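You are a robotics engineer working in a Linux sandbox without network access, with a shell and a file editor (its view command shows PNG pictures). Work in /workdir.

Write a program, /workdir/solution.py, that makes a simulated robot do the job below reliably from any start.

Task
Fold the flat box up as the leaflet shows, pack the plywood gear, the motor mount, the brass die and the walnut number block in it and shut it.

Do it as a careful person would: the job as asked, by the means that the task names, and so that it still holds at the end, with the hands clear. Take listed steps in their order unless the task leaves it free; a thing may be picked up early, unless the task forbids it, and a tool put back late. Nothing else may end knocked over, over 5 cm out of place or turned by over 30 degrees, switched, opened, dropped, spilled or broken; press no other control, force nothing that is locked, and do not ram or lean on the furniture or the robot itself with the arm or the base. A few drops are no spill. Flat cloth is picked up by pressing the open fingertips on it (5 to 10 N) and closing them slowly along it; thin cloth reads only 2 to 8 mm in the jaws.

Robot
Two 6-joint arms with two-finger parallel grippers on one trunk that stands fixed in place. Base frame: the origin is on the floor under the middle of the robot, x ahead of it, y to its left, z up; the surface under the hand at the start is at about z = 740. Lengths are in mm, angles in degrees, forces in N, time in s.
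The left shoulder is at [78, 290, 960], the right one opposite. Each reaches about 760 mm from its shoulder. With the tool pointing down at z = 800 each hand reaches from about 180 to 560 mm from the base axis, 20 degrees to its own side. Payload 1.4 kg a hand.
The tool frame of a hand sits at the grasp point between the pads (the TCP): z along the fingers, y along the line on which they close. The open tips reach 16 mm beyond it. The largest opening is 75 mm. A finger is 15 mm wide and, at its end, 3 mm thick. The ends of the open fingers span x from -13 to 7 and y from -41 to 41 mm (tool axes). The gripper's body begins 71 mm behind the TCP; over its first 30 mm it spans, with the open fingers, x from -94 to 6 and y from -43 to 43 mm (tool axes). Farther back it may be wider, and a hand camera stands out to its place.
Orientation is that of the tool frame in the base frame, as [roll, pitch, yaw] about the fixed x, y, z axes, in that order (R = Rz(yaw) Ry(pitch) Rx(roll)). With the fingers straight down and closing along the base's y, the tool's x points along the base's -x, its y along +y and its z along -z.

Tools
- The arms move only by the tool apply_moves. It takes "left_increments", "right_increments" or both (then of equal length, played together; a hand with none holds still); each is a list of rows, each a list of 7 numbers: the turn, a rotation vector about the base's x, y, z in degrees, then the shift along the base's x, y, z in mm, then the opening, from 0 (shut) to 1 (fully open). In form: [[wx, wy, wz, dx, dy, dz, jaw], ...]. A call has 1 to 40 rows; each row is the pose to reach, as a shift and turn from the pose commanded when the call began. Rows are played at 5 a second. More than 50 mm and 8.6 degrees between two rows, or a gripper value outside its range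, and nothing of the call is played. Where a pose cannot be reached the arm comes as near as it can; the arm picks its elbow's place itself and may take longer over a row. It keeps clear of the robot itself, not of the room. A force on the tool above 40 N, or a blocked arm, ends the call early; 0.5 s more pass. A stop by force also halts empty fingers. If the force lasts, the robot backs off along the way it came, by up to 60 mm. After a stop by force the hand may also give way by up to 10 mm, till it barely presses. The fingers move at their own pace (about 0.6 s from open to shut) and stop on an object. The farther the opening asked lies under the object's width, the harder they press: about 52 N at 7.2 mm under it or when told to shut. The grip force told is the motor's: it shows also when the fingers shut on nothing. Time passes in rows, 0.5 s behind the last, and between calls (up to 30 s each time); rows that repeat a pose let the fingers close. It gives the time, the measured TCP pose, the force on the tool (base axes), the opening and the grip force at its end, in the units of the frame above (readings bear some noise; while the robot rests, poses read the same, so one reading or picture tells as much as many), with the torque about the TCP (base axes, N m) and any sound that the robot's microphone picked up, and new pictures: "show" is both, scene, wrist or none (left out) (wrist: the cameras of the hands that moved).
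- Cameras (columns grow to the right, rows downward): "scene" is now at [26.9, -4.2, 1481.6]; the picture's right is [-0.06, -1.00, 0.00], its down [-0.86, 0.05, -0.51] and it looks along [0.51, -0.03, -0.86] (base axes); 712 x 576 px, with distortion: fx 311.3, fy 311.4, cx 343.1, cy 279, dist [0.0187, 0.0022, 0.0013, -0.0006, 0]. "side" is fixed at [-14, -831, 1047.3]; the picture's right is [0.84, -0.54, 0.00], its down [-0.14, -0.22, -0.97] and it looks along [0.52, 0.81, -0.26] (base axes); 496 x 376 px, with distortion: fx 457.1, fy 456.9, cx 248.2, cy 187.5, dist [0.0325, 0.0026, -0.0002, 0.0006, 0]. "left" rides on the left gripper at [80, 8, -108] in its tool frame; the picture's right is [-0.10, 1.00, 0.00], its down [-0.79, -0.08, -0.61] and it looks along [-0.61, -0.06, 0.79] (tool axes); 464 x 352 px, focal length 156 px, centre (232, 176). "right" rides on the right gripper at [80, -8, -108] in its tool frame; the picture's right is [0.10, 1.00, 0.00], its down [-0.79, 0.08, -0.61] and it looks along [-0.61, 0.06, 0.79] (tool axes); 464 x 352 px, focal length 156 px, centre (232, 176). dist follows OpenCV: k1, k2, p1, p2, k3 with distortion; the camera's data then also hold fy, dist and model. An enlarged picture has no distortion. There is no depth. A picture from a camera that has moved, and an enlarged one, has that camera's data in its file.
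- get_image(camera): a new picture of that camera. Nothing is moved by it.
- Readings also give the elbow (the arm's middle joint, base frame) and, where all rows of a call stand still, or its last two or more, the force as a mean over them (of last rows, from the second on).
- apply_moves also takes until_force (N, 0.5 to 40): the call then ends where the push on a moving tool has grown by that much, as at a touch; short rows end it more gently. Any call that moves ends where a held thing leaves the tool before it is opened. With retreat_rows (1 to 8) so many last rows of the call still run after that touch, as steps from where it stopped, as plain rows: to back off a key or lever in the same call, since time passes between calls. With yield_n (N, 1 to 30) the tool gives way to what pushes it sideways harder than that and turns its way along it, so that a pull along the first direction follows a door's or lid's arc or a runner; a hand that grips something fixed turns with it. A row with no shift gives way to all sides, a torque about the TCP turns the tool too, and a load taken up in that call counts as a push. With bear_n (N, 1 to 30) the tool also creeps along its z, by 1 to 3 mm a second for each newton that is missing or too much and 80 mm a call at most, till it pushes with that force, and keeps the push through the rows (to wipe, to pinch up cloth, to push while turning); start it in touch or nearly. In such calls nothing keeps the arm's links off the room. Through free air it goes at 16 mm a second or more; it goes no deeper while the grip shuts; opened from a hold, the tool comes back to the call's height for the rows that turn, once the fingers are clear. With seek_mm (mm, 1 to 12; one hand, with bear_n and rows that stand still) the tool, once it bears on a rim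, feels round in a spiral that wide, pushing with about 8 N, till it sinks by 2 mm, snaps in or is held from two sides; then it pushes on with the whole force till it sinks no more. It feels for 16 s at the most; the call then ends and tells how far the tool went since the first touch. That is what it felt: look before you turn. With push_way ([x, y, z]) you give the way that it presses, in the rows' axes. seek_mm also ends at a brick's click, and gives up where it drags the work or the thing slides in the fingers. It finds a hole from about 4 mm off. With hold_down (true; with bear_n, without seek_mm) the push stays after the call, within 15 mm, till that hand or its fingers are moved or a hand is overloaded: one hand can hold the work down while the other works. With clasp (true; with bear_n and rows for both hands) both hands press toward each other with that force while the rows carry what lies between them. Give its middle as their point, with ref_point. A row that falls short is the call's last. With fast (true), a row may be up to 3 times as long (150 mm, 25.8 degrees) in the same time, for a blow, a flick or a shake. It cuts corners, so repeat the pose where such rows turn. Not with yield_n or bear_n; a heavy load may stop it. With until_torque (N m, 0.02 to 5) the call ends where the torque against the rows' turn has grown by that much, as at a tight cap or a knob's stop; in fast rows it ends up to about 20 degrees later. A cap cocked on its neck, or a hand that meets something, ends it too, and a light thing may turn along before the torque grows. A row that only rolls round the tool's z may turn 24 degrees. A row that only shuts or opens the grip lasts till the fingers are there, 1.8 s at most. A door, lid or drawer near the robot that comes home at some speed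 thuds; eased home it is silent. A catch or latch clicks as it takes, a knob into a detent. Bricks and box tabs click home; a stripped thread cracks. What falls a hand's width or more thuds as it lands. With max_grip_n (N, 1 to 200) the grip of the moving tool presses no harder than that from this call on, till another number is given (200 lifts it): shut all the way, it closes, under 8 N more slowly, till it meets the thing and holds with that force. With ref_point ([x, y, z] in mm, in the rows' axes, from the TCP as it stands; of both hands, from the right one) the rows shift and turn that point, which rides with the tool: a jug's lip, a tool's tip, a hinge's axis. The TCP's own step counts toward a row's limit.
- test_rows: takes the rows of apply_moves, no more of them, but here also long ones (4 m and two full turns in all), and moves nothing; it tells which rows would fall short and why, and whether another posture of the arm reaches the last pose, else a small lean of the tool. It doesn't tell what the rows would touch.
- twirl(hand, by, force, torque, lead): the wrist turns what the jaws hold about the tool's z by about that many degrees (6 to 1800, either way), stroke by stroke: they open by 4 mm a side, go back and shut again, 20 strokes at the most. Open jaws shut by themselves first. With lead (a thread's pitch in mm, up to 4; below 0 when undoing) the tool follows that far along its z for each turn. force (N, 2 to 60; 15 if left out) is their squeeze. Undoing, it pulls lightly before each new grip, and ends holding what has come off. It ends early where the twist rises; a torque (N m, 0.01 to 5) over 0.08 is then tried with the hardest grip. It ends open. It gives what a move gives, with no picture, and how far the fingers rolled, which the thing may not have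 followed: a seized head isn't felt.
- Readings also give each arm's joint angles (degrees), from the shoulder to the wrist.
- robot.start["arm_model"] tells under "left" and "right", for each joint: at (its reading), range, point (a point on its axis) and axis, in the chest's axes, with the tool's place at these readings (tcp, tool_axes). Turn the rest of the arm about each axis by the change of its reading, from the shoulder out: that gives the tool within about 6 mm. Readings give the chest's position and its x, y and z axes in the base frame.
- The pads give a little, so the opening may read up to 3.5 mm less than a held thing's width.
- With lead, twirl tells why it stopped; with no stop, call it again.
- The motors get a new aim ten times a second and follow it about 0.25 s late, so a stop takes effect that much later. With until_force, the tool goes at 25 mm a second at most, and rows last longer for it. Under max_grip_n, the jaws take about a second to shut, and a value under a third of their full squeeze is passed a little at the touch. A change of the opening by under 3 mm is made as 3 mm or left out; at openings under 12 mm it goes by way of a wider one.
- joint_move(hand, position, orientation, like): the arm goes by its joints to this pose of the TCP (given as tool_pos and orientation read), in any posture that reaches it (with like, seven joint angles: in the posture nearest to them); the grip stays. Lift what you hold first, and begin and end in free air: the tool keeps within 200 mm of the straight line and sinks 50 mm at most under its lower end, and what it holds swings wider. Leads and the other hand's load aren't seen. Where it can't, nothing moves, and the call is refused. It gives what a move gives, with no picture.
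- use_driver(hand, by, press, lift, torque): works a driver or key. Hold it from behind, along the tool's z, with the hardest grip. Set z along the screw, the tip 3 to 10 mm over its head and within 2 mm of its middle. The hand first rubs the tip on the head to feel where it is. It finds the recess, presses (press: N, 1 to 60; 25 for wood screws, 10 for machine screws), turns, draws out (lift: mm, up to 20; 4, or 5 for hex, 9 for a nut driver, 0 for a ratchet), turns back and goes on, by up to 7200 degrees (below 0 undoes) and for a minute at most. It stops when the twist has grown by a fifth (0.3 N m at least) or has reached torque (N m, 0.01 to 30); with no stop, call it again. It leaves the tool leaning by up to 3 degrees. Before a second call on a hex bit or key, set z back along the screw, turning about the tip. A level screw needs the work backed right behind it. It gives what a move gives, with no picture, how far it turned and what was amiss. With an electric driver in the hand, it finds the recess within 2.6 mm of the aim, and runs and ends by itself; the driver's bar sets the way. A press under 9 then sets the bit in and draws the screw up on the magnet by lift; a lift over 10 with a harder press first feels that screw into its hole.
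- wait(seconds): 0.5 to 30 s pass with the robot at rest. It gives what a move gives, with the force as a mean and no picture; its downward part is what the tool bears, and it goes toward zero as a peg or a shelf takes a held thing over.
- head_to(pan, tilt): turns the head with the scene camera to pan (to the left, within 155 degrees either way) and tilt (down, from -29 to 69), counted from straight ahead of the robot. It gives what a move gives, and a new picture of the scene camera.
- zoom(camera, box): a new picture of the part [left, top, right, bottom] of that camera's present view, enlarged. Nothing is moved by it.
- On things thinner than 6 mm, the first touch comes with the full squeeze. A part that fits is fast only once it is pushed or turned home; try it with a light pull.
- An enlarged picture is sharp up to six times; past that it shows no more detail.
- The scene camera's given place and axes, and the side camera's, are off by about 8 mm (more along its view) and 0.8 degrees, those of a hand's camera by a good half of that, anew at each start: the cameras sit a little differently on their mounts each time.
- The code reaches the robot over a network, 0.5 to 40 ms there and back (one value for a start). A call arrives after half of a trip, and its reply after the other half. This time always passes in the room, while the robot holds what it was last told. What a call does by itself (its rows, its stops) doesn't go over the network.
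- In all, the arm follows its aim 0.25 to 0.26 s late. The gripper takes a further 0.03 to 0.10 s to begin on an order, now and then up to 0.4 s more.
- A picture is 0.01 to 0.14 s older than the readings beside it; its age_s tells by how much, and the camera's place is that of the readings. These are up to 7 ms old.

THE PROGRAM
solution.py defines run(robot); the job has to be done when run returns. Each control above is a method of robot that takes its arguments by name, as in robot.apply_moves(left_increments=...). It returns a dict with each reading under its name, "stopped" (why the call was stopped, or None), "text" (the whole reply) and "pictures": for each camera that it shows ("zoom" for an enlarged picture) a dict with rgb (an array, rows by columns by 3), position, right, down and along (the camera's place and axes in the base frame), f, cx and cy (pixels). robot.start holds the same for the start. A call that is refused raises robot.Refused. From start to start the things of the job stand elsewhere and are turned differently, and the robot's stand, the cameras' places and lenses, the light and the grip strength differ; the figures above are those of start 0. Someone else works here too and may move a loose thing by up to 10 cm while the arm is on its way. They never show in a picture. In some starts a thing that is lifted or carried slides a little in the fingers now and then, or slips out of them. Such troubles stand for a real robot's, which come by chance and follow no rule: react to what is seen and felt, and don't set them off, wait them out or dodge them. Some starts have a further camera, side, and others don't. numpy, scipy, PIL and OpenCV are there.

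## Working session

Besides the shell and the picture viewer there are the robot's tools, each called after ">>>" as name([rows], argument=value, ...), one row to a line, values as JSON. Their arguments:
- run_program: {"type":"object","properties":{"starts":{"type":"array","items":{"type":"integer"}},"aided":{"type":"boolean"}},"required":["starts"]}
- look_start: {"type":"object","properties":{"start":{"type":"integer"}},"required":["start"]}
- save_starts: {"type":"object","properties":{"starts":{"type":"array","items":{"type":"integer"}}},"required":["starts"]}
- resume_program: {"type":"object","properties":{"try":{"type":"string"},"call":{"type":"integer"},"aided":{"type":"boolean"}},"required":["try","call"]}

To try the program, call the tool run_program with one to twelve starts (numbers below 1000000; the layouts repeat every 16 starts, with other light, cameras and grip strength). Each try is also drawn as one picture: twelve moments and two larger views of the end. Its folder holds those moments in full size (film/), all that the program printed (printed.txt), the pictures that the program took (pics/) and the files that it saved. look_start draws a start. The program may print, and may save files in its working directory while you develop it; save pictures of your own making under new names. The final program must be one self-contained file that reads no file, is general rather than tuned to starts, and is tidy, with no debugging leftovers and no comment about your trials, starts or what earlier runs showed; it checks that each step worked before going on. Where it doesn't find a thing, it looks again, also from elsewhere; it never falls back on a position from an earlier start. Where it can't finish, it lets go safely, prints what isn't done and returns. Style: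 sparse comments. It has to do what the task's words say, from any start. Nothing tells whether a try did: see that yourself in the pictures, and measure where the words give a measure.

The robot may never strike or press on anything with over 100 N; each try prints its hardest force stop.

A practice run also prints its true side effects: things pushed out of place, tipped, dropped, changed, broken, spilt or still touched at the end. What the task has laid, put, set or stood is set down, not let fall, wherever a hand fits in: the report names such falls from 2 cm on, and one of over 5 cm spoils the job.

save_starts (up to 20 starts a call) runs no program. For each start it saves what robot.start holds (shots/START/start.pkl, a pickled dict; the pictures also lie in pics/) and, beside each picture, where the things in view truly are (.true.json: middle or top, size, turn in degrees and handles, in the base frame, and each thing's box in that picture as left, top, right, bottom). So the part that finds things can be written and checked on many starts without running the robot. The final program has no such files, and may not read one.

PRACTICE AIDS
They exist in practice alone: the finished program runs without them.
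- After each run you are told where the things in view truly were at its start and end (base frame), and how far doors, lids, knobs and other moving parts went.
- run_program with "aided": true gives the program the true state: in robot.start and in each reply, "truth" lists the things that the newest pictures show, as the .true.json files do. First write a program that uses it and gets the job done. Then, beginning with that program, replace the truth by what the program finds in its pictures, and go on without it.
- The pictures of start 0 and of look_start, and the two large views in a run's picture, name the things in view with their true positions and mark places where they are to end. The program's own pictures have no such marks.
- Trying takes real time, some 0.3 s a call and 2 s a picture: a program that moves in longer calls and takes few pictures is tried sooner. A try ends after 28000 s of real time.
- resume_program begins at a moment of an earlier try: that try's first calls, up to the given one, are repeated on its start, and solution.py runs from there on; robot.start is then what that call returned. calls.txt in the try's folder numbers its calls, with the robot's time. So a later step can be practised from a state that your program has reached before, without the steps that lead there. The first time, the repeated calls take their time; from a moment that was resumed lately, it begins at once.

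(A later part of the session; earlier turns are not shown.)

```bash
cd /workdir/dev; cat modules.txt; wc -l *.py | tail -50; nproc; free -g
```

```text
kin shape model vision survey belief motion plan watch strokes fold pack
   124 belief.py
    21 build.py
    24 calls.py
   146 dev.py
    89 dry.py
    27 e1.py
    22 e2.py
    32 e3.py
     7 e4.py
    93 ed1.py
     6 edit.py
   242 fold.py
   108 hooks.py
   102 kin.py
    16 lg.py
    24 lib.py
    13 main.py
    20 maps.py
    96 model.py
   195 motion.py
    33 off.py
    22 olib.py
   313 pack.py
   274 plan.py
    18 planview.py
     2 r_all.py
     3 r_short.py
    30 replay.py
     9 see.py
   134 shape.py
   260 strokes.py
   126 survey.py
     6 t2.py
     6 t3.py
    11 t4.py
   207 vision.py
   251 watch.py
  3112 total
2
               total        used        free      shared  buff/cache   available
Mem:               3           0           3           0           0           3
Swap:              0           0           0
```

```bash
cd /workdir/dev; cat kin.py shape.py model.py
```

```text
import re
from collections import Counter
from contextlib import contextmanager, suppress
from itertools import takewhile

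import numpy as np
import cv2
from scipy.spatial.transform import Rotation
from scipy import ndimage

SIGN = {'left': -1.0, 'right': 1.0}
Q_LOW = np.array([-148.0, -88.0, 2.0, -88.0, 2.0, -118.0])
Q_HIGH = np.array([173.0, 118.0, 175.0, 88.0, 178.0, 118.0])
UPPER, FORE, FORE_BEND, WRIST = 264.0, 252.24, 13.76, 74.0
TCP_IN_WRIST = np.array([44.0, 0.0, 166.3])
UP = np.array([0.0, 0.0, 1.0])


def vec(*a):
    return np.array(a, float)


def unit(v):
    v = np.asarray(v, float)
    return v / np.linalg.norm(v)


def rx(a):
    c, s = np.cos(np.radians(a)), np.sin(np.radians(a))
    return np.array([[1, 0, 0], [0, c, -s], [0, s, c]])


def ry(a):
    c, s = np.cos(np.radians(a)), np.sin(np.radians(a))
    return np.array([[c, 0, s], [0, 1, 0], [-s, 0, c]])


def rz(a):
    c, s = np.cos(np.radians(a)), np.sin(np.radians(a))
    return np.array([[c, -s, 0], [s, c, 0], [0, 0, 1]])


def rot(v):
    return cv2.Rodrigues(np.radians(np.asarray(v, float)))[0]


def rotvec(R):
    return np.degrees(Rotation.from_matrix(R).as_rotvec())


def pose(R=np.eye(3), p=(0, 0, 0)):
    T = np.eye(4)
    T[:3, :3] = R
    T[:3, 3] = p
    return T


def inv(T):
    return pose(T[:3, :3].T, -T[:3, :3].T @ T[:3, 3])


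def apply(T, p):
    return np.asarray(p, float) @ T[:3, :3].T + T[:3, 3]


def arm_root(side):
    return vec(60.0, -300.0 * SIGN[side], 960.0)


def chain(side, q):
    """Shoulder, elbow, wrist pitch joint, wrist centre and the tool's pose."""
    s = SIGN[side]
    Z = rz(s * q[0])
    shoulder = arm_root(side) + 20 * Z[:, 0]
    elbow = shoulder + UPPER * (Z @ ry(q[1]))[:, 2]
    pitch = elbow + FORE * (Z @ ry(q[1] + q[2] - FORE_BEND))[:, 2]
    A = Z @ ry(q[1] + q[2] + q[3])
    wrist = pitch + WRIST * A[:, 2]
    R = A @ rx(s * (q[4] - 90)) @ rz(s * q[5])
    return shoulder, elbow, pitch, wrist, pose(R, wrist + R @ TCP_IN_WRIST)


def fk(side, q):
    return chain(side, q)[4]


def ik(side, T):
    """Joint angles, and how far the nearest joint is from its end (below 0: out of reach)."""
    s = SIGN[side]
    w = T[:3, 3] - T[:3, :3] @ TCP_IN_WRIST - arm_root(side)
    phi = np.degrees(np.arctan2(w[1], w[0]))
    M = rz(-phi) @ T[:3, :3]
    a = np.arctan2(M[0, 2], M[2, 2]) % (2 * np.pi)
    c = -np.degrees(np.arcsin(np.clip(M[1, 2], -1, 1)))
    d = np.degrees(np.arctan2(M[1, 0], M[1, 1]))
    r, h = np.hypot(w[0], w[1]) - 20 - WRIST * np.sin(a), w[2] - WRIST * np.cos(a)
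    span = np.hypot(r, h)
    bend = np.arccos(np.clip((span ** 2 - UPPER ** 2 - FORE ** 2) / (2 * UPPER * FORE), -1, 1))
    q2 = np.degrees(np.arctan2(r, h) - np.arctan2(FORE * np.sin(bend), UPPER + FORE * np.cos(bend)))
    q3 = np.degrees(bend) + FORE_BEND
    q = vec(s * phi, q2, q3, np.degrees(a) - q2 - q3, 90 + s * c, s * d)
    return q, min((q - Q_LOW).min(), (Q_HIGH - q).min(), UPPER + FORE - span)


TRUNK, NECK = (vec(-80, -430, 790), vec(160, 430, 850)), (vec(-90, -40, 850), vec(-5, 40, 1600))
ARM_BASE = vec(5, 245, 850), vec(115, 355, 1010)
TIP = vec(0, 0, 16)
DOWN = ry(180)
STIFFNESS = vec(1.15, 1.3, 1.25, 0.25, 0.22, 0.18)
# Balls (x, y, z, radius) in the tool's frame; a finger's y counts from its pad.
FINGER_BALLS = np.array([
    (3.5, 1, 13.5, 2.5), (-3, 1, 13.5, 2.5), (2, 2, 3, 4), (-13, 2, 1, 4), (1, 3, -12, 5), (-14, 3, -12, 5),
    (-28, 3, -13, 5), (-1, 6, -28, 8), (-22, 6, -28, 8), (-44, 5, -28, 7), (-3, 12, -49, 12), (-28, 12, -49, 12),
    (-52, 10, -47, 11), (-72, 8, -47, 9), (-90, 8, -51, 8)], float)
BODY_BALLS = np.array([(x, y, -76, 16) for x in (-6, -44, -82) for y in (-32, 0, 32)]
                      + [(-44, 0, z, 33) for z in (-105, -135, -165)]
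                      + [(x, 0, -121, 10) for x in (5, 25, 45, 65)] + [(88, 0, -118, 27)], float)
RADII = np.r_[FINGER_BALLS[:, 3], FINGER_BALLS[:, 3], BODY_BALLS[:, 3], 35, 35, 40, 45, 40, 38, 38, 38, 52, 40, 40]
IS_FINGER = np.arange(len(RADII)) < 2 * len(FINGER_BALLS)
IS_TIP = IS_FINGER & (RADII < 4.5)
HAND = np.arange(len(RADII)) < 2 * len(FINGER_BALLS) + len(BODY_BALLS)
SHUT_FINGERS = np.array([(x, s * np.interp(d, (0, 28, 72), (2.7, 5, 23) if x > 0 else (2.7, 5, 14)), -d)
                         for d in np.arange(0, 56, 2.0) for x in (6, -5 - d) for s in (-1, 1)])


def turns(axis, degrees):
    a = np.radians(np.asarray(degrees, float))
    R = np.zeros(a.shape + (3, 3))
    i, j = (axis + 1) % 3, (axis + 2) % 3
    R[..., axis, axis], R[..., i, i], R[..., j, j], R[..., j, i], R[..., i, j] = 1, np.cos(a), np.cos(a), np.sin(a), -np.sin(a)
    return R


def poses_of(R, p):
    T = np.zeros(np.broadcast_shapes(R.shape[:-2], np.shape(p)[:-1]) + (4, 4))
    T[..., :3, :3], T[..., :3, 3], T[..., 3, 3] = R, p, 1
    return T


def tip_poses(R, tip):
    """Tool poses with these orientations whose fingertips lie at these points."""
    return poses_of(R, tip - R @ TIP)


def lifted(T, d):
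    T = np.array(T)
    T[..., :3, 3] += d
    return T


def many_ik(side, T):
    """Like ik, for an array of poses."""
    s, R = SIGN[side], T[..., :3, :3]
    w = T[..., :3, 3] - R @ TCP_IN_WRIST - arm_root(side)
    phi = np.degrees(np.arctan2(w[..., 1], w[..., 0]))
    M = turns(2, -phi) @ R
    a = np.arctan2(M[..., 0, 2], M[..., 2, 2]) % (2 * np.pi)
    c = -np.degrees(np.arcsin(np.clip(M[..., 1, 2], -1, 1)))
    d = np.degrees(np.arctan2(M[..., 1, 0], M[..., 1, 1]))
    r, h = np.hypot(w[..., 0], w[..., 1]) - 20 - WRIST * np.sin(a), w[..., 2] - WRIST * np.cos(a)
    bend = np.arccos(np.clip((r * r + h * h - UPPER ** 2 - FORE ** 2) / (2 * UPPER * FORE), -1, 1))
    q2 = np.degrees(np.arctan2(r, h) - np.arctan2(FORE * np.sin(bend), UPPER + FORE * np.cos(bend)))
    q3 = np.degrees(bend) + FORE_BEND
    return np.stack([s * phi, q2, q3, np.degrees(a) - q2 - q3, 90 + s * c, s * d], -1)


def joint_room(q):
    """Degrees to the nearest end of a joint's range, or to a stretched elbow."""
    return np.minimum(np.minimum(q - Q_LOW, Q_HIGH - q).min(-1), (q[..., 2] - 18) / 2)


def links(side, q):
    """Each joint's place and the axes of the link behind it, for an array of joint angles."""
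    s = SIGN[side]
    Z = turns(2, s * q[..., 0])
    shoulder = arm_root(side) + 20 * Z[..., 0]
    elbow = shoulder + UPPER * (Z @ turns(1, q[..., 1]))[..., 2]
    F = Z @ turns(1, q[..., 1] + q[..., 2])
    pitch = elbow + 245 * F[..., 2] - 60 * F[..., 0]
    A = Z @ turns(1, q[..., 1] + q[..., 2] + q[..., 3])
    R = A @ turns(0, s * (q[..., 4] - 90)) @ turns(2, s * q[..., 5])
    return shoulder, elbow, pitch, pitch + WRIST * A[..., 2], F, A, R


def compliance(side, q):
    """Degrees that each soft joint gives for a force (N) and a torque (N m) at the fingertips."""
    shoulder, elbow, pitch, wrist, _, A, R = links(side, q)
    tip, s = wrist + R @ (TCP_IN_WRIST + TIP), SIGN[side]
    joints = [(arm_root(side), s * UP + 0 * tip), (shoulder, A[..., 1]), (elbow, A[..., 1]), (pitch, A[..., 1]),
              (wrist, s * A[..., 0]), (wrist, s * R[..., 2])]
    return np.stack([np.concatenate([np.cross(axis, tip - p) / 1000, axis], -1) for p, axis in joints], -2) / STIFFNESS[:, None]


def deflection(side, q, force):
    return (compliance(side, q)[..., :3] @ force[..., None])[..., 0]


def hand_balls(T, opening):
    """Centres of the balls that stand for a hand."""
    finger = FINGER_BALLS[:, :3]
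    local = np.r_[finger, finger * (1, -1, 1), BODY_BALLS[:, :3]]
    spread = np.outer(np.r_[np.ones(len(finger)), -np.ones(len(finger)), np.zeros(len(BODY_BALLS))], (0, 0.5, 0))
    return T[..., None, :3, 3] + (local + np.asarray(opening, float)[..., None, None] * spread) @ np.swapaxes(T[..., :3, :3], -1, -2)


def arm_balls(side, q, opening):
    shoulder, elbow, pitch, wrist, F, A, R = links(side, q)
    hand = hand_balls(tip_poses(R, wrist + R @ (TCP_IN_WRIST + TIP)), opening)
    rest = [wrist - 48 * A[..., 0], wrist - 70 * A[..., 0], (wrist + pitch) / 2 - 30 * A[..., 0]]
    rest += [pitch - k * F[..., 2] for k in (0, 45, 90, 135, 180)]
    rest += [elbow - 25 * F[..., 0], 0.7 * elbow + 0.3 * shoulder, 0.4 * elbow + 0.6 * shoulder]
    return np.concatenate([hand, np.stack(rest, -2)], -2)


def block_gap(points, low, high):
    d = np.maximum(low - points, points - high)
    out = np.maximum(d, 0)
    return np.sqrt(np.einsum('...i,...i', out, out)) + np.minimum(np.maximum(np.maximum(d[..., 0], d[..., 1]), d[..., 2]), 0)


def seen_from(T, points):
    return (points - T[..., None, :3, 3]) @ T[..., :3, :3]


def body_gap(balls):
    """How far an arm is from the robot's fixed parts, and its hand from its own upper arm."""
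    fixed = np.minimum(block_gap(balls, *TRUNK), block_gap(balls, *NECK)) - RADII
    bases = block_gap(np.abs(balls[..., :-3, :]), *ARM_BASE) - RADII[:-3]
    bulky = HAND & ~IS_FINGER
    upper = np.linalg.norm(balls[..., bulky, None, :] - balls[..., None, -3:, :], axis=-1) - RADII[bulky, None] - RADII[-3:]
    return np.minimum(np.minimum(fixed.min(-1), bases.min(-1)), upper.min((-1, -2)))


def arms_gap(a, b):
    square = (a * a).sum(-1)[..., :, None] + (b * b).sum(-1)[..., None, :] - 2 * a @ np.swapaxes(b, -1, -2)
    return (np.sqrt(np.maximum(square, 0)) - RADII - RADII[:, None]).min((-1, -2))


TABLE_Z = 740.0
CARD = 2.8
FLOOR_Z = TABLE_Z + CARD / 2


def mirrored(half):
    return half + [(u, -v) for u, v in half[::-1]]


def make_panels():
    """name: (parent, point on the crease, outward direction, outline), on the flat blank."""
    panels = {
        'base': (None, None, None, mirrored([(81.5, 86.5), (-81.5, 86.5)])),
        'front': ('base', (81.5, 0), (1, 0), mirrored([(132.5, 87.7), (88, 87.7), (81.5, 86.5)])),
        'top': ('front', (132.5, 0), (1, 0), mirrored([(139.5, 83.4), (132.5, 83.4)])),
        'inner': ('top', (139.5, 0), (1, 0), mirrored(
            [(187.7, 30), (190.8, 32), (190.8, 63), (187.7, 65), (187.7, 80.5), (139.5, 83.2)])),
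        'back': ('base', (-81.5, 0), (-1, 0), mirrored([(-81.5, 86.3), (-132.7, 86.3)])),
        'lid': ('back', (-132.7, 0), (-1, 0), mirrored([(-132.7, 82.5), (-285.7, 82.5)])),
        'flap': ('lid', (-285.7, 0), (-1, 0), mirrored([(-285.7, 77), (-328, 65.7)])),
    }
    ear = [(78.5, 89.6), (137, 89.6), (137, 125.3), (117, 135.2), (78.5, 135.2)]
    wing = [(-139, 82.4), (-140.5, 90), (-146, 100), (-157, 109.5), (-171, 118.3), (-185.3, 125),
            (-261.7, 125), (-278.5, 82.4)]
    for s, tag in ((1, '+'), (-1, '-')):
        panels['side' + tag] = ('base', (0, 86.5 * s), (0, s), [
            (78.5, 86.5 * s), (78.5, 137 * s), (-78.5, 137 * s), (-78.5, 86.5 * s)])
        for e, name in ((1, 'front_ear'), (-1, 'back_ear')):
            panels[name + tag] = ('side' + tag, (78.5 * e, 0), (e, 0), [(u * e, v * s) for u, v in ear])
        panels['wing' + tag] = ('lid', (0, 82.4 * s), (0, s), [(u, v * s) for u, v in wing])
    return panels


PANELS = make_panels()


CREASES = [name for name in PANELS if name != 'base']
# On the flat blank: x along the crease, y outward over its panel.
CREASE_FRAMES = {name: pose(np.c_[np.cross(vec(*out, 0), UP), vec(*out, 0), UP], (*point, 0))
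                 for name, (parent, point, out, _) in PANELS.items() if parent}


def panel_poses(box, angles):
    """Each panel's pose; an angle may be an array."""
    poses = {'base': box}
    for name, frame in CREASE_FRAMES.items():
        poses[name] = poses[PANELS[name][0]]
        if np.any(angles.get(name, 0)):
            poses[name] = poses[name] @ frame @ poses_of(turns(0, angles[name]), 0) @ inv(frame)
    return poses


def hangs_from(name, others):
    return name in others or name != 'base' and hangs_from(PANELS[name][0], others)


def box_pose(x, y, heading):
    return pose(rz(heading), (x, y, FLOOR_Z))


def outline(name, z=0.0):
    flat = np.array(PANELS[name][3], float)
    return np.c_[flat, np.full(len(flat), z)]


def outline_samples(step=6.0):
    """Points along every panel's rim, with the rim's direction."""
    samples = {}
    for name in PANELS:
        corners, points, along = outline(name), [], []
        for a, b in zip(corners, np.roll(corners, -1, 0)):
            n = int(np.linalg.norm(b - a) / step)
            points += [a + (b - a) * (i + 0.5) / n for i in range(n)]
            along += [unit(b - a)] * n
        samples[name] = np.array(points), np.array(along)
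    return samples


RIMS = outline_samples()
BLANK_CORNER, BLANK = vec(-332, -141), np.zeros((527, 282), np.uint8)
for number, panel_name in enumerate(PANELS, 1):
    cv2.fillPoly(BLANK, [np.int32((outline(panel_name)[:, 1::-1] - BLANK_CORNER[::-1] - 0.5) * 16)], number, shift=4)


def nearest_card(poses, eye, points):
    """How far along the rays from the eye through these points the first card lies; 1 is at the point."""
    depth = np.full(points.shape[:-1], np.inf)
    for number, T in enumerate(poses.values(), 1):
        start = seen_from(T, eye[..., None, :])
        ray = seen_from(T, points) - start
        t = -start[..., 2] / (ray[..., 2] + 1e-9)
        cell = np.clip(start[..., :2] + t[..., None] * ray[..., :2] - BLANK_CORNER, 0, np.array(BLANK.shape) - 1).astype(int)
        depth = np.where((BLANK[cell[..., 0], cell[..., 1]] == number) & (t > 0), np.minimum(t, depth), depth)
    return depth
```

```bash
cd /workdir/dev; cat vision.py survey.py
```

```text
CARD_TINT, TABLE_TINT = 0.47, -0.31


def log_tint(rgb):
    return np.log((rgb[..., 0] + 3) / (rgb[..., 2] + 3))


def log_green(rgb):
    return np.log((rgb[..., 1] + 3) ** 2 / (rgb[..., 0] + 3) / (rgb[..., 2] + 3)) / 2


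def between(values, low, high, soft):
    return np.clip(np.minimum(values - low, high - values) / soft + 0.5, 0, 1)


def colour_gains(name, picture):
    """Undoes a camera's colour cast, by the robot's grey and the peaks of card and table."""
    rgb = cv2.blur(picture['rgb'].astype(np.float32), (5, 5))
    if name == 'scene':
        view = View(picture)
        px = view.project(plan_grid((50, 0), (90, 400), 15, TRUNK[1][2]).reshape(-1, 3))
        grey = rgb[tuple(px[view.inside(px)].astype(int).T[::-1])]
    else:
        grey = rgb[-32:-2:2, 200:270:2].reshape(-1, 3)
    lit = rgb[rgb.mean(2) > 45][::7]
    tint = log_tint(lit)
    tries = np.median(log_tint(grey)) - 0.02 + np.linspace(-0.13, 0.13, 27)
    near = lambda value: np.exp(-0.5 * ((tint - value) / 0.04) ** 2).sum() + 20
    red = tries[np.argmax([near(w + CARD_TINT) * near(w + TABLE_TINT) for w in tries])]
    green = np.median(np.r_[log_green(lit[np.abs(tint - red - TABLE_TINT) < 0.05]) - 0.02, log_green(grey)])
    return np.exp(np.float32([-red / 2, -green, red / 2]))


def plan_grid(centre, half, cell, z):
    xs, ys = (c + cell * np.arange(-(h // cell), h // cell + 1) for c, h in zip(centre, np.broadcast_to(half, 2)))
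    return np.stack(np.meshgrid(xs, ys, [z], indexing='ij'), -1)[:, :, 0]


class View:
    def __init__(self, picture, gains=np.float32(1)):
        self.rgb = picture['rgb'].astype(np.float32)
        axes = np.array([picture['right'], picture['down'], picture['along']], float).T
        self.told = self.T = pose(Rotation.from_matrix(axes).as_matrix(), picture['position'])
        self.f = vec(picture['f'], picture.get('fy', picture['f']))
        self.c = vec(picture['cx'], picture['cy']) - 0.5
        self.dist = picture.get('dist')
        self.size = self.rgb.shape[1::-1]
        soft = np.minimum(cv2.GaussianBlur(self.rgb, (0, 0), 0.7) * gains, 255 * np.min(gains))
        self.tint, self.light, self.warm = log_tint(soft), soft.mean(2), soft[..., 0] - soft[..., 2]
        self.hue = cv2.GaussianBlur(log_green(soft) - 0.11 * self.tint, (0, 0), 1.0)
        self.card = between(self.tint, 0.27, 2, 0.1) * between(self.hue, -0.08, 0.12, 0.02)
        self.table = between(self.tint, -0.6, -0.16, 0.06) * between(self.hue, 0.0, 0.14, 0.02)
        self.slopes = np.dstack([slope for image in (np.log(self.light + 8), 2.5 * self.tint)
                                 for slope in np.gradient(cv2.GaussianBlur(image, (0, 0), 0.9))[::-1]])

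    def pixels(self, local):
        xy = local[..., :2] / np.maximum(local[..., 2:], 1.0)
        if self.dist is not None:
            k1, k2, p1, p2 = self.dist[:4]
            x, y = xy[..., 0], xy[..., 1]
            r2 = np.minimum(x * x + y * y, 4.0)
            gain = 1 + k1 * r2 + k2 * r2 * r2
            xy = np.stack([x * gain + 2 * p1 * x * y + p2 * (r2 + 2 * x * x),
                           y * gain + p1 * (r2 + 2 * y * y) + 2 * p2 * x * y], -1)
        return xy * self.f + self.c

    def project(self, points):
        local = apply(inv(self.T), points)
        return np.where(local[..., 2:] > 15, self.pixels(local), -99)

    def inside(self, px, margin=2):
        return ((px >= margin) & (px <= np.array(self.size) - 1 - margin)).all(-1)

    def sample(self, image, px):
        rows = np.float32(px.reshape(-1, *px.shape[-2:]))
        return cv2.remap(image, rows[..., 0], rows[..., 1], cv2.INTER_LINEAR).reshape(px.shape[:-1] + image.shape[2:])

    def fill(self, mask, corners, value, scale=1):
        local, kept = apply(inv(self.T), corners), []
        for a, b in zip(local, np.roll(local, -1, 0)):
            if a[2] > 15:
                kept.append(a)
            if (a[2] > 15) != (b[2] > 15):
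                kept.append(a + (b - a) * (15 - a[2]) / (b[2] - a[2]))
        if len(kept) > 2:
            px = (self.pixels(np.array(kept)) + 0.5) * scale - 0.5
            cv2.fillPoly(mask, [np.int32(np.round(px * 16))], value, shift=4)

    def silhouette(self, poses, scale=3):
        mask = np.zeros((self.size[1] * scale, self.size[0] * scale), np.uint8)
        for name, T in poses.items():
            for z in (-CARD / 2, 0, CARD / 2):
                self.fill(mask, apply(T, outline(name, z)), 1, scale)
        return mask


def match_rims(view, poses, reach, names):
    """Pairs points on the box's outline with the nearest card-to-table edge across it."""
    mask = view.silhouette(poses)
    covered = lambda px: view.sample(mask, (px + 0.5) * 3 - 0.5) > 0
    steps = np.arange(-reach - 3, reach + 3.01, 0.5)
    found = {}
    for name in names:
        points, along = RIMS[name]
        T = inv(view.T) @ poses[name]
        px = view.pixels(apply(T, points))
        tangent = view.pixels(apply(T, points + along)) - px
        normal = tangent[:, ::-1] * (1, -1) / (np.linalg.norm(tangent, axis=1)[:, None] + 1e-9)
        rise = ((view.pixels(apply(T, points + UP * CARD / 2)) - px) * normal).sum(1)
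        gap = (np.abs(rise) + 1.0)[:, None]
        ahead, behind = covered(px + normal * gap), covered(px - normal * gap)
        sign = np.where(ahead, -1.0, 1.0)
        rim = points + UP * CARD / 2 * np.sign(rise * sign)[:, None]
        normal = normal * sign[:, None]
        px = view.pixels(apply(T, rim))
        keep = (ahead != behind) & view.inside(px, 4) & (apply(T, rim)[:, 2] > 40)
        keep &= ~covered(px + normal * 3.5) & covered(px - normal * 3)
        if not keep.any():
            continue
        rim, px, normal = rim[keep], px[keep], normal[keep]
        line = px[:, None] + normal[:, None] * steps[:, None]
        warm, tint = view.sample(view.warm, line), view.sample(view.tint, line)
        drop = warm[:, 4:-8] - warm[:, 8:-4]
        valid = (tint[:, :-12] > CARD_TINT - 0.2) & (tint[:, 12:] < TABLE_TINT + 0.22)
        valid &= view.inside(line[:, :-12], 0) & view.inside(line[:, 12:], 0)
        score = drop * valid / (1 + (steps[6:-6] / reach) ** 2)
        best = score.argmax(1)
        rows = np.flatnonzero(score.max(1) > 4)
        if not len(rows):
            continue
        window = best[rows, None] + np.arange(1, 12)
        fall = np.maximum(warm[rows[:, None], window - 1] - warm[rows[:, None], window + 1], 0) ** 2
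        shift = (fall * steps[window]).sum(1) / (fall.sum(1) + 1e-9)
        found[name] = rim[rows], normal[rows], px[rows] + normal[rows] * shift[:, None]
    return found


def rim_errors(view, T, poses, found):
    back = inv(T)
    errors = [((view.pixels(apply(back @ poses[name], rim)) - seen) * normal).sum(1)
              for name, (rim, normal, seen) in found.items()]
    return np.concatenate(errors) if errors else np.zeros(0)


def nudge(x):
    return pose(rot(x[3:6]), x[:3])


def rim_points(poses, names):
    """Points on the rims of these panels and the rims' directions there."""
    frames = np.broadcast_arrays(*[poses[name] for name in names])
    turned = [np.stack(RIMS[name], 0)[:, None] @ np.swapaxes(T.reshape(-1, 4, 4)[:, :3, :3], 1, 2) for name, T in zip(names, frames)]
    return (np.concatenate([p + T[..., None, :3, 3] for (p, _), T in zip(turned, frames)], 1),
            np.concatenate([along for _, along in turned], 1))


def rim_evidence(view, poses, names):
    """What a picture says of each point on these panels' rims [shape, point]: above 0 for it, below 0 against it."""
    points, along = rim_points(poses, names)
    eye = view.T[:3, 3]
    distance = np.linalg.norm(points - eye, axis=-1)
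    across = np.cross(points - eye, along)
    length = np.linalg.norm(across, axis=-1)
    across /= length[..., None] + 1e-9
    off = across * (3 + 1.6 * distance / view.f[0])[..., None]
    probes = np.stack([points - off, points, points + off])
    depth = np.minimum(nearest_card(poses, eye, probes), 9)
    covered, depth = depth[::2] < 9, (depth - 1) * distance
    px = view.project(probes)
    card, table = view.sample(view.card, px) > 0.5, view.sample(view.table, px) > 0.5
    shown = (depth[1] > -5) & (np.abs(depth[0] + depth[2]) > 2.5) & (length > 0.35 * distance) & view.inside(px).all(0)
    wrong = np.where(covered, table[::2], card[::2]).any(0)
    veiled = (covered & ~card[::2]).any(0) | ~card.any(0)
    tangent = view.project(points + along) - px[1]
    tangent /= np.linalg.norm(tangent, axis=-1)[..., None] + 1e-9
    slopes = view.sample(view.slopes, view.project(np.stack([points + k * across for k in (-1.4, 0, 1.4)])))
    slopes = slopes.reshape(slopes.shape[:-1] + (2, 2))
    lengthwise = slopes[..., 0] * tangent[..., None, 0] + slopes[..., 1] * tangent[..., None, 1]
    crosswise = slopes[..., 0] * tangent[..., None, 1] - slopes[..., 1] * tangent[..., None, 0]
    edge = np.maximum(np.abs(crosswise) - 2 * np.abs(lengthwise), 0).sum(-1).mean(0)
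    value = edge / (edge + 0.07) * 1.5 - 0.35 + 0.3 * (~covered & table[::2]).any(0)
    facing = np.concatenate([np.abs(seen_from(poses[name], eye[None])[..., 2]) + np.zeros((len(points), len(RIMS[name][0]))) for name in names], 1)
    value = np.minimum(value, value * np.clip(5 * facing / distance, 0.3, 1))  # a panel seen edge-on shares its edge with others
    return shown * np.where(wrong, -1, np.where(veiled, 0, value))


def find_box(view, angles, near):
    """The box's place and heading in a wide view, and how well it fits. Its walls are taken to look as they would from near."""
    cell, eye = 5.0, view.T[:3, 3]
    grid = plan_grid((400, 0), (750, 950), cell, FLOOR_Z)
    px = view.project(grid)
    card = view.sample(view.card, px)
    votes = card - view.sample(view.table, px) - 0.15 * (1 - card)
    best = (-np.inf,)
    for heading in range(-180, 180, 3):
        shape = np.zeros((161, 161), np.uint8)
        for name, T in panel_poses(box_pose(*near, heading), angles).items():
            rays = apply(T, outline(name)) - eye
            corners = (eye + rays * (FLOOR_Z - eye[2]) / rays[:, 2:])[:, :2] - near
            cv2.fillPoly(shape, [np.int32((corners[:, ::-1] / cell + 80) * 16)], 1, shift=4)
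        template = 2.0 * shape - cv2.dilate(shape, np.ones((11, 11), np.uint8))
        score = cv2.matchTemplate(np.float32(votes), np.float32(template), cv2.TM_CCORR)
        i, j = np.unravel_index(score.argmax(), score.shape)
        best = max(best, (score[i, j] / shape.sum(), *grid[i + 80, j + 80, :2], heading))
    return vec(*best[1:]), best[0]


PARTS = {'plywood gear': vec(51, 51, 18), 'motor mount': vec(56, 40, 16), 'brass die': vec(34, 34, 16),
         'walnut number block': vec(58, 36, 18)}
ROUND = 'plywood gear', 'brass die'
# Ranges of tint and hue.
PART_COLOURS = {'plywood gear': (0.3, 0.8, -0.045, 0.035), 'motor mount': (-0.18, 0.25, -0.05, 0.06),
                'brass die': (0.5, 1.6, 0.04, 0.2), 'walnut number block': (0.35, 1.1, -0.17, -0.045)}
LEAFLET, LEAFLET_SLOPE = vec(420, 335), 63


def find_table(views):
    """The table's top as a block, with x pointing away from the robot, and the walls at its other edges."""
    grid = plan_grid((450, 0), 1100, 5, TABLE_Z)
    px = views[-1].project(grid)
    table, inside = views[-1].sample(np.max([view.table for view in views], 0), px) > 0.5, views[-1].inside(px)
    labels = ndimage.label(ndimage.binary_opening(table, iterations=2))[0]
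    table = (labels > 0) & (np.bincount(labels.ravel())[labels] > 200)
    rim = table & ~ndimage.binary_erosion(table)
    points, clear = grid[rim], ndimage.binary_erosion(inside, iterations=3)[rim]
    ways = turns(2, np.arange(0, 360, 0.5))[:, :, 0]
    reach = points @ ways.T
    ends = np.quantile(reach, 0.995, 0)
    support = (np.abs(reach[clear] - ends + 3) < 6).sum(0)
    sides = support.reshape(4, -1).sum(0).argmax() + 180 * np.arange(4)
    sides = np.roll(sides, 2 - ends[sides].argmin())
    T = pose(rz(sides[0] / 2), (0, 0, TABLE_Z))
    walls = {'wall %d' % k: (pose(rz(i / 2), ways[i] * (ends[i] + 150 * (support[i] < 20))), vec(0, -2000, 0), vec(500, 2000, 2500))
             for k, i in enumerate(sides) if k != 2}
    return (T, np.r_[-ends[sides[2:]], -500], np.r_[ends[sides[:2]], 500]), walls


def find_leaflet(views, table):
    """The leaflet leans away from the robot. Gives it as a block, and the share of its outline that shows."""
    view = views[-1]
    blue = np.max([v.table for v in views], 0)
    bright = np.median(view.light[view.table > 0.5]) * 1.2
    paper = np.max([between(v.tint, -0.05, 0.3, 0.06) * (v.light > bright) for v in views], 0) * (1 - blue)
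    half = LEAFLET[0] / 2
    rim = np.array([(x, 0, 0, -1) for x in np.linspace(-half, half, 22)[1:-1]]
                   + [(s * half, y, s, 0) for s in (-1, 1) for y in np.arange(10, 160, 20)])

    def scores(places, heading, off):
        R = rz(heading - 90) @ rx(LEAFLET_SLOPE)
        inner, outer = (view.project(places[..., None, :] + (rim[:, :2] + k * rim[:, 2:]) @ R[:, :2].T) for k in (-off, off))
        return (view.sample(paper, inner) * (0.1 + view.sample(blue, outer)) - view.sample(blue, inner)).mean(-1)

    best = 0, np.degrees(np.arctan2(table[0][1, 0], table[0][0, 0])), 600, -100
    for span, cell, turn in ((500, 12, 25), (15, 3, 5)):
        grid, middle, best = plan_grid(best[2:], span, cell, TABLE_Z).reshape(-1, 3), best[1], (-np.inf,)
        for heading in middle + np.linspace(-turn, turn, 11):
            score = scores(grid, heading, cell + 3)
            best = max(best, (score.max(), heading, *grid[score.argmax(), :2]))
    T = pose(rz(best[1] - 90) @ rx(LEAFLET_SLOPE), (*best[2:], TABLE_Z))
    return (T, vec(-half, 0, -150), vec(half, LEAFLET[1], 0)), best[0]


def find_things(view, table, known):
    """Low blocks round the small, coloured things on the table, apart from the outlines that are known."""
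    mask = np.zeros(view.size[::-1], np.uint8)
    for corners in known:
        view.fill(mask, corners, 1)
    grid = plan_grid((450, 0), 900, 3, TABLE_Z)
    px = view.project(grid)
    coloured = (np.abs(view.tint) > 0.25) | (view.hue > 0.1)
    other = view.sample(coloured * (1 - view.table), px) > 0.5
    other &= (block_gap(apply(inv(table[0]), grid), *table[1:]) < -10) & ~ndimage.binary_dilation(view.sample(mask, px), iterations=5)
    labels = ndimage.label(ndimage.binary_opening(ndimage.binary_fill_holes(other), iterations=3))[0]
    things = []
    for number, window in enumerate(ndimage.find_objects(labels), 1):
        centre, size, turn = cv2.minAreaRect(np.float32(grid[window][labels[window] == number][:, :2]))
        if max(size) < 190:
            things.append((pose(rz(turn), (*centre, TABLE_Z)), -vec(*size, 0) / 2, vec(*size, 64) / 2))
    return things


def top_of(block):
    T, low, high = block
    return apply(T, [(x, y, high[2]) for x, y in (low[:2], (high[0], low[1]), high[:2], (low[0], high[1]))])


def is_gone(view, block):
    """Whether the bare table shows where something lay."""
    T, low, high = block
    points = plan_grid((0, 0), 0.6 * high[:2], 3, high[2] / 2).reshape(-1, 3)
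    return view.sample(view.table, view.project(apply(T, points))).mean() > 0.6


def part_face(name, points):
    """How much of its colour a part's top face has at these points of its own plane."""
    x, y = np.abs(points[..., 0]), np.abs(points[..., 1])
    radius, half = np.hypot(x, y), PARTS[name] / 2
    if name == 'plywood gear':
        depth = np.minimum(22.4 + 3.2 * np.clip(2 * np.cos(16 * np.arctan2(y, x)), -1, 1) - radius, radius - 4)
    elif name == 'brass die':
        depth = half[0] - radius
    else:
        depth = np.minimum(half[0] - x, half[1] - y)
        depth = np.minimum(depth, radius - 11 if name == 'motor mount' else np.maximum(np.maximum(x - 20, y - 5), 0.2))
    return np.clip(depth / 2 + 0.5, 0, 1)


def find_part(view, name, centre, span, floor=TABLE_Z):
    """The pose of a part's underside within span of a place, and how well it matches (1 at best)."""
    size, colours = PARTS[name], PART_COLOURS[name]
    like = between(view.tint, *colours[:2], 0.1) * between(view.hue, *colours[2:], 0.025)
    best = 0, 0, *centre[:2]
    step = {'plywood gear': 4.5, 'brass die': 180}.get(name, 12)
    yaws, lean = np.arange(0, 22 if name == 'plywood gear' else 180, step), np.zeros(2)
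    for span, cell in ((span, 2), (6, 1)):
        patch = plan_grid((0, 0), np.hypot(*size[:2]) / 2 + 3, cell, 0)
        grid = plan_grid(best[2:], span + patch.max(), cell, floor + size[2])
        px = view.project(grid)
        light = view.sample(view.light, px) + 1
        image = view.sample(like, px) * light / cv2.dilate(cv2.blur(light, (5, 5)), np.ones((24 // cell,) * 2, np.uint8))
        best = (-np.inf,)
        for yaw in yaws:
            top, *sides = (part_face(name, (patch - np.r_[k * lean, 0]) @ rz(yaw)) for k in (0, 0.3, 0.6, 0.9))
            template = np.float32(np.maximum(top, 0.4 * np.max(sides, 0)))
            score = cv2.matchTemplate(image, template, cv2.TM_CCOEFF_NORMED)
            score *= np.clip(cv2.matchTemplate(image, template, cv2.TM_CCORR) / template.sum() / 0.4, 0, 1)
            i, j = np.unravel_index(score.argmax(), score.shape)
            best = max(best, (score[i, j], yaw, *grid[i + len(patch) // 2, j + len(patch) // 2, :2]))
        ray = view.T[:3, 3] - (*best[2:], floor + size[2])
        yaws, lean = best[1] + np.linspace(-0.7, 0.7, 9) * step, ray[:2] / (ray[2] + size[2]) * size[2]
    return pose(rz(best[1]), (*best[2:], floor)), best[0]
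```

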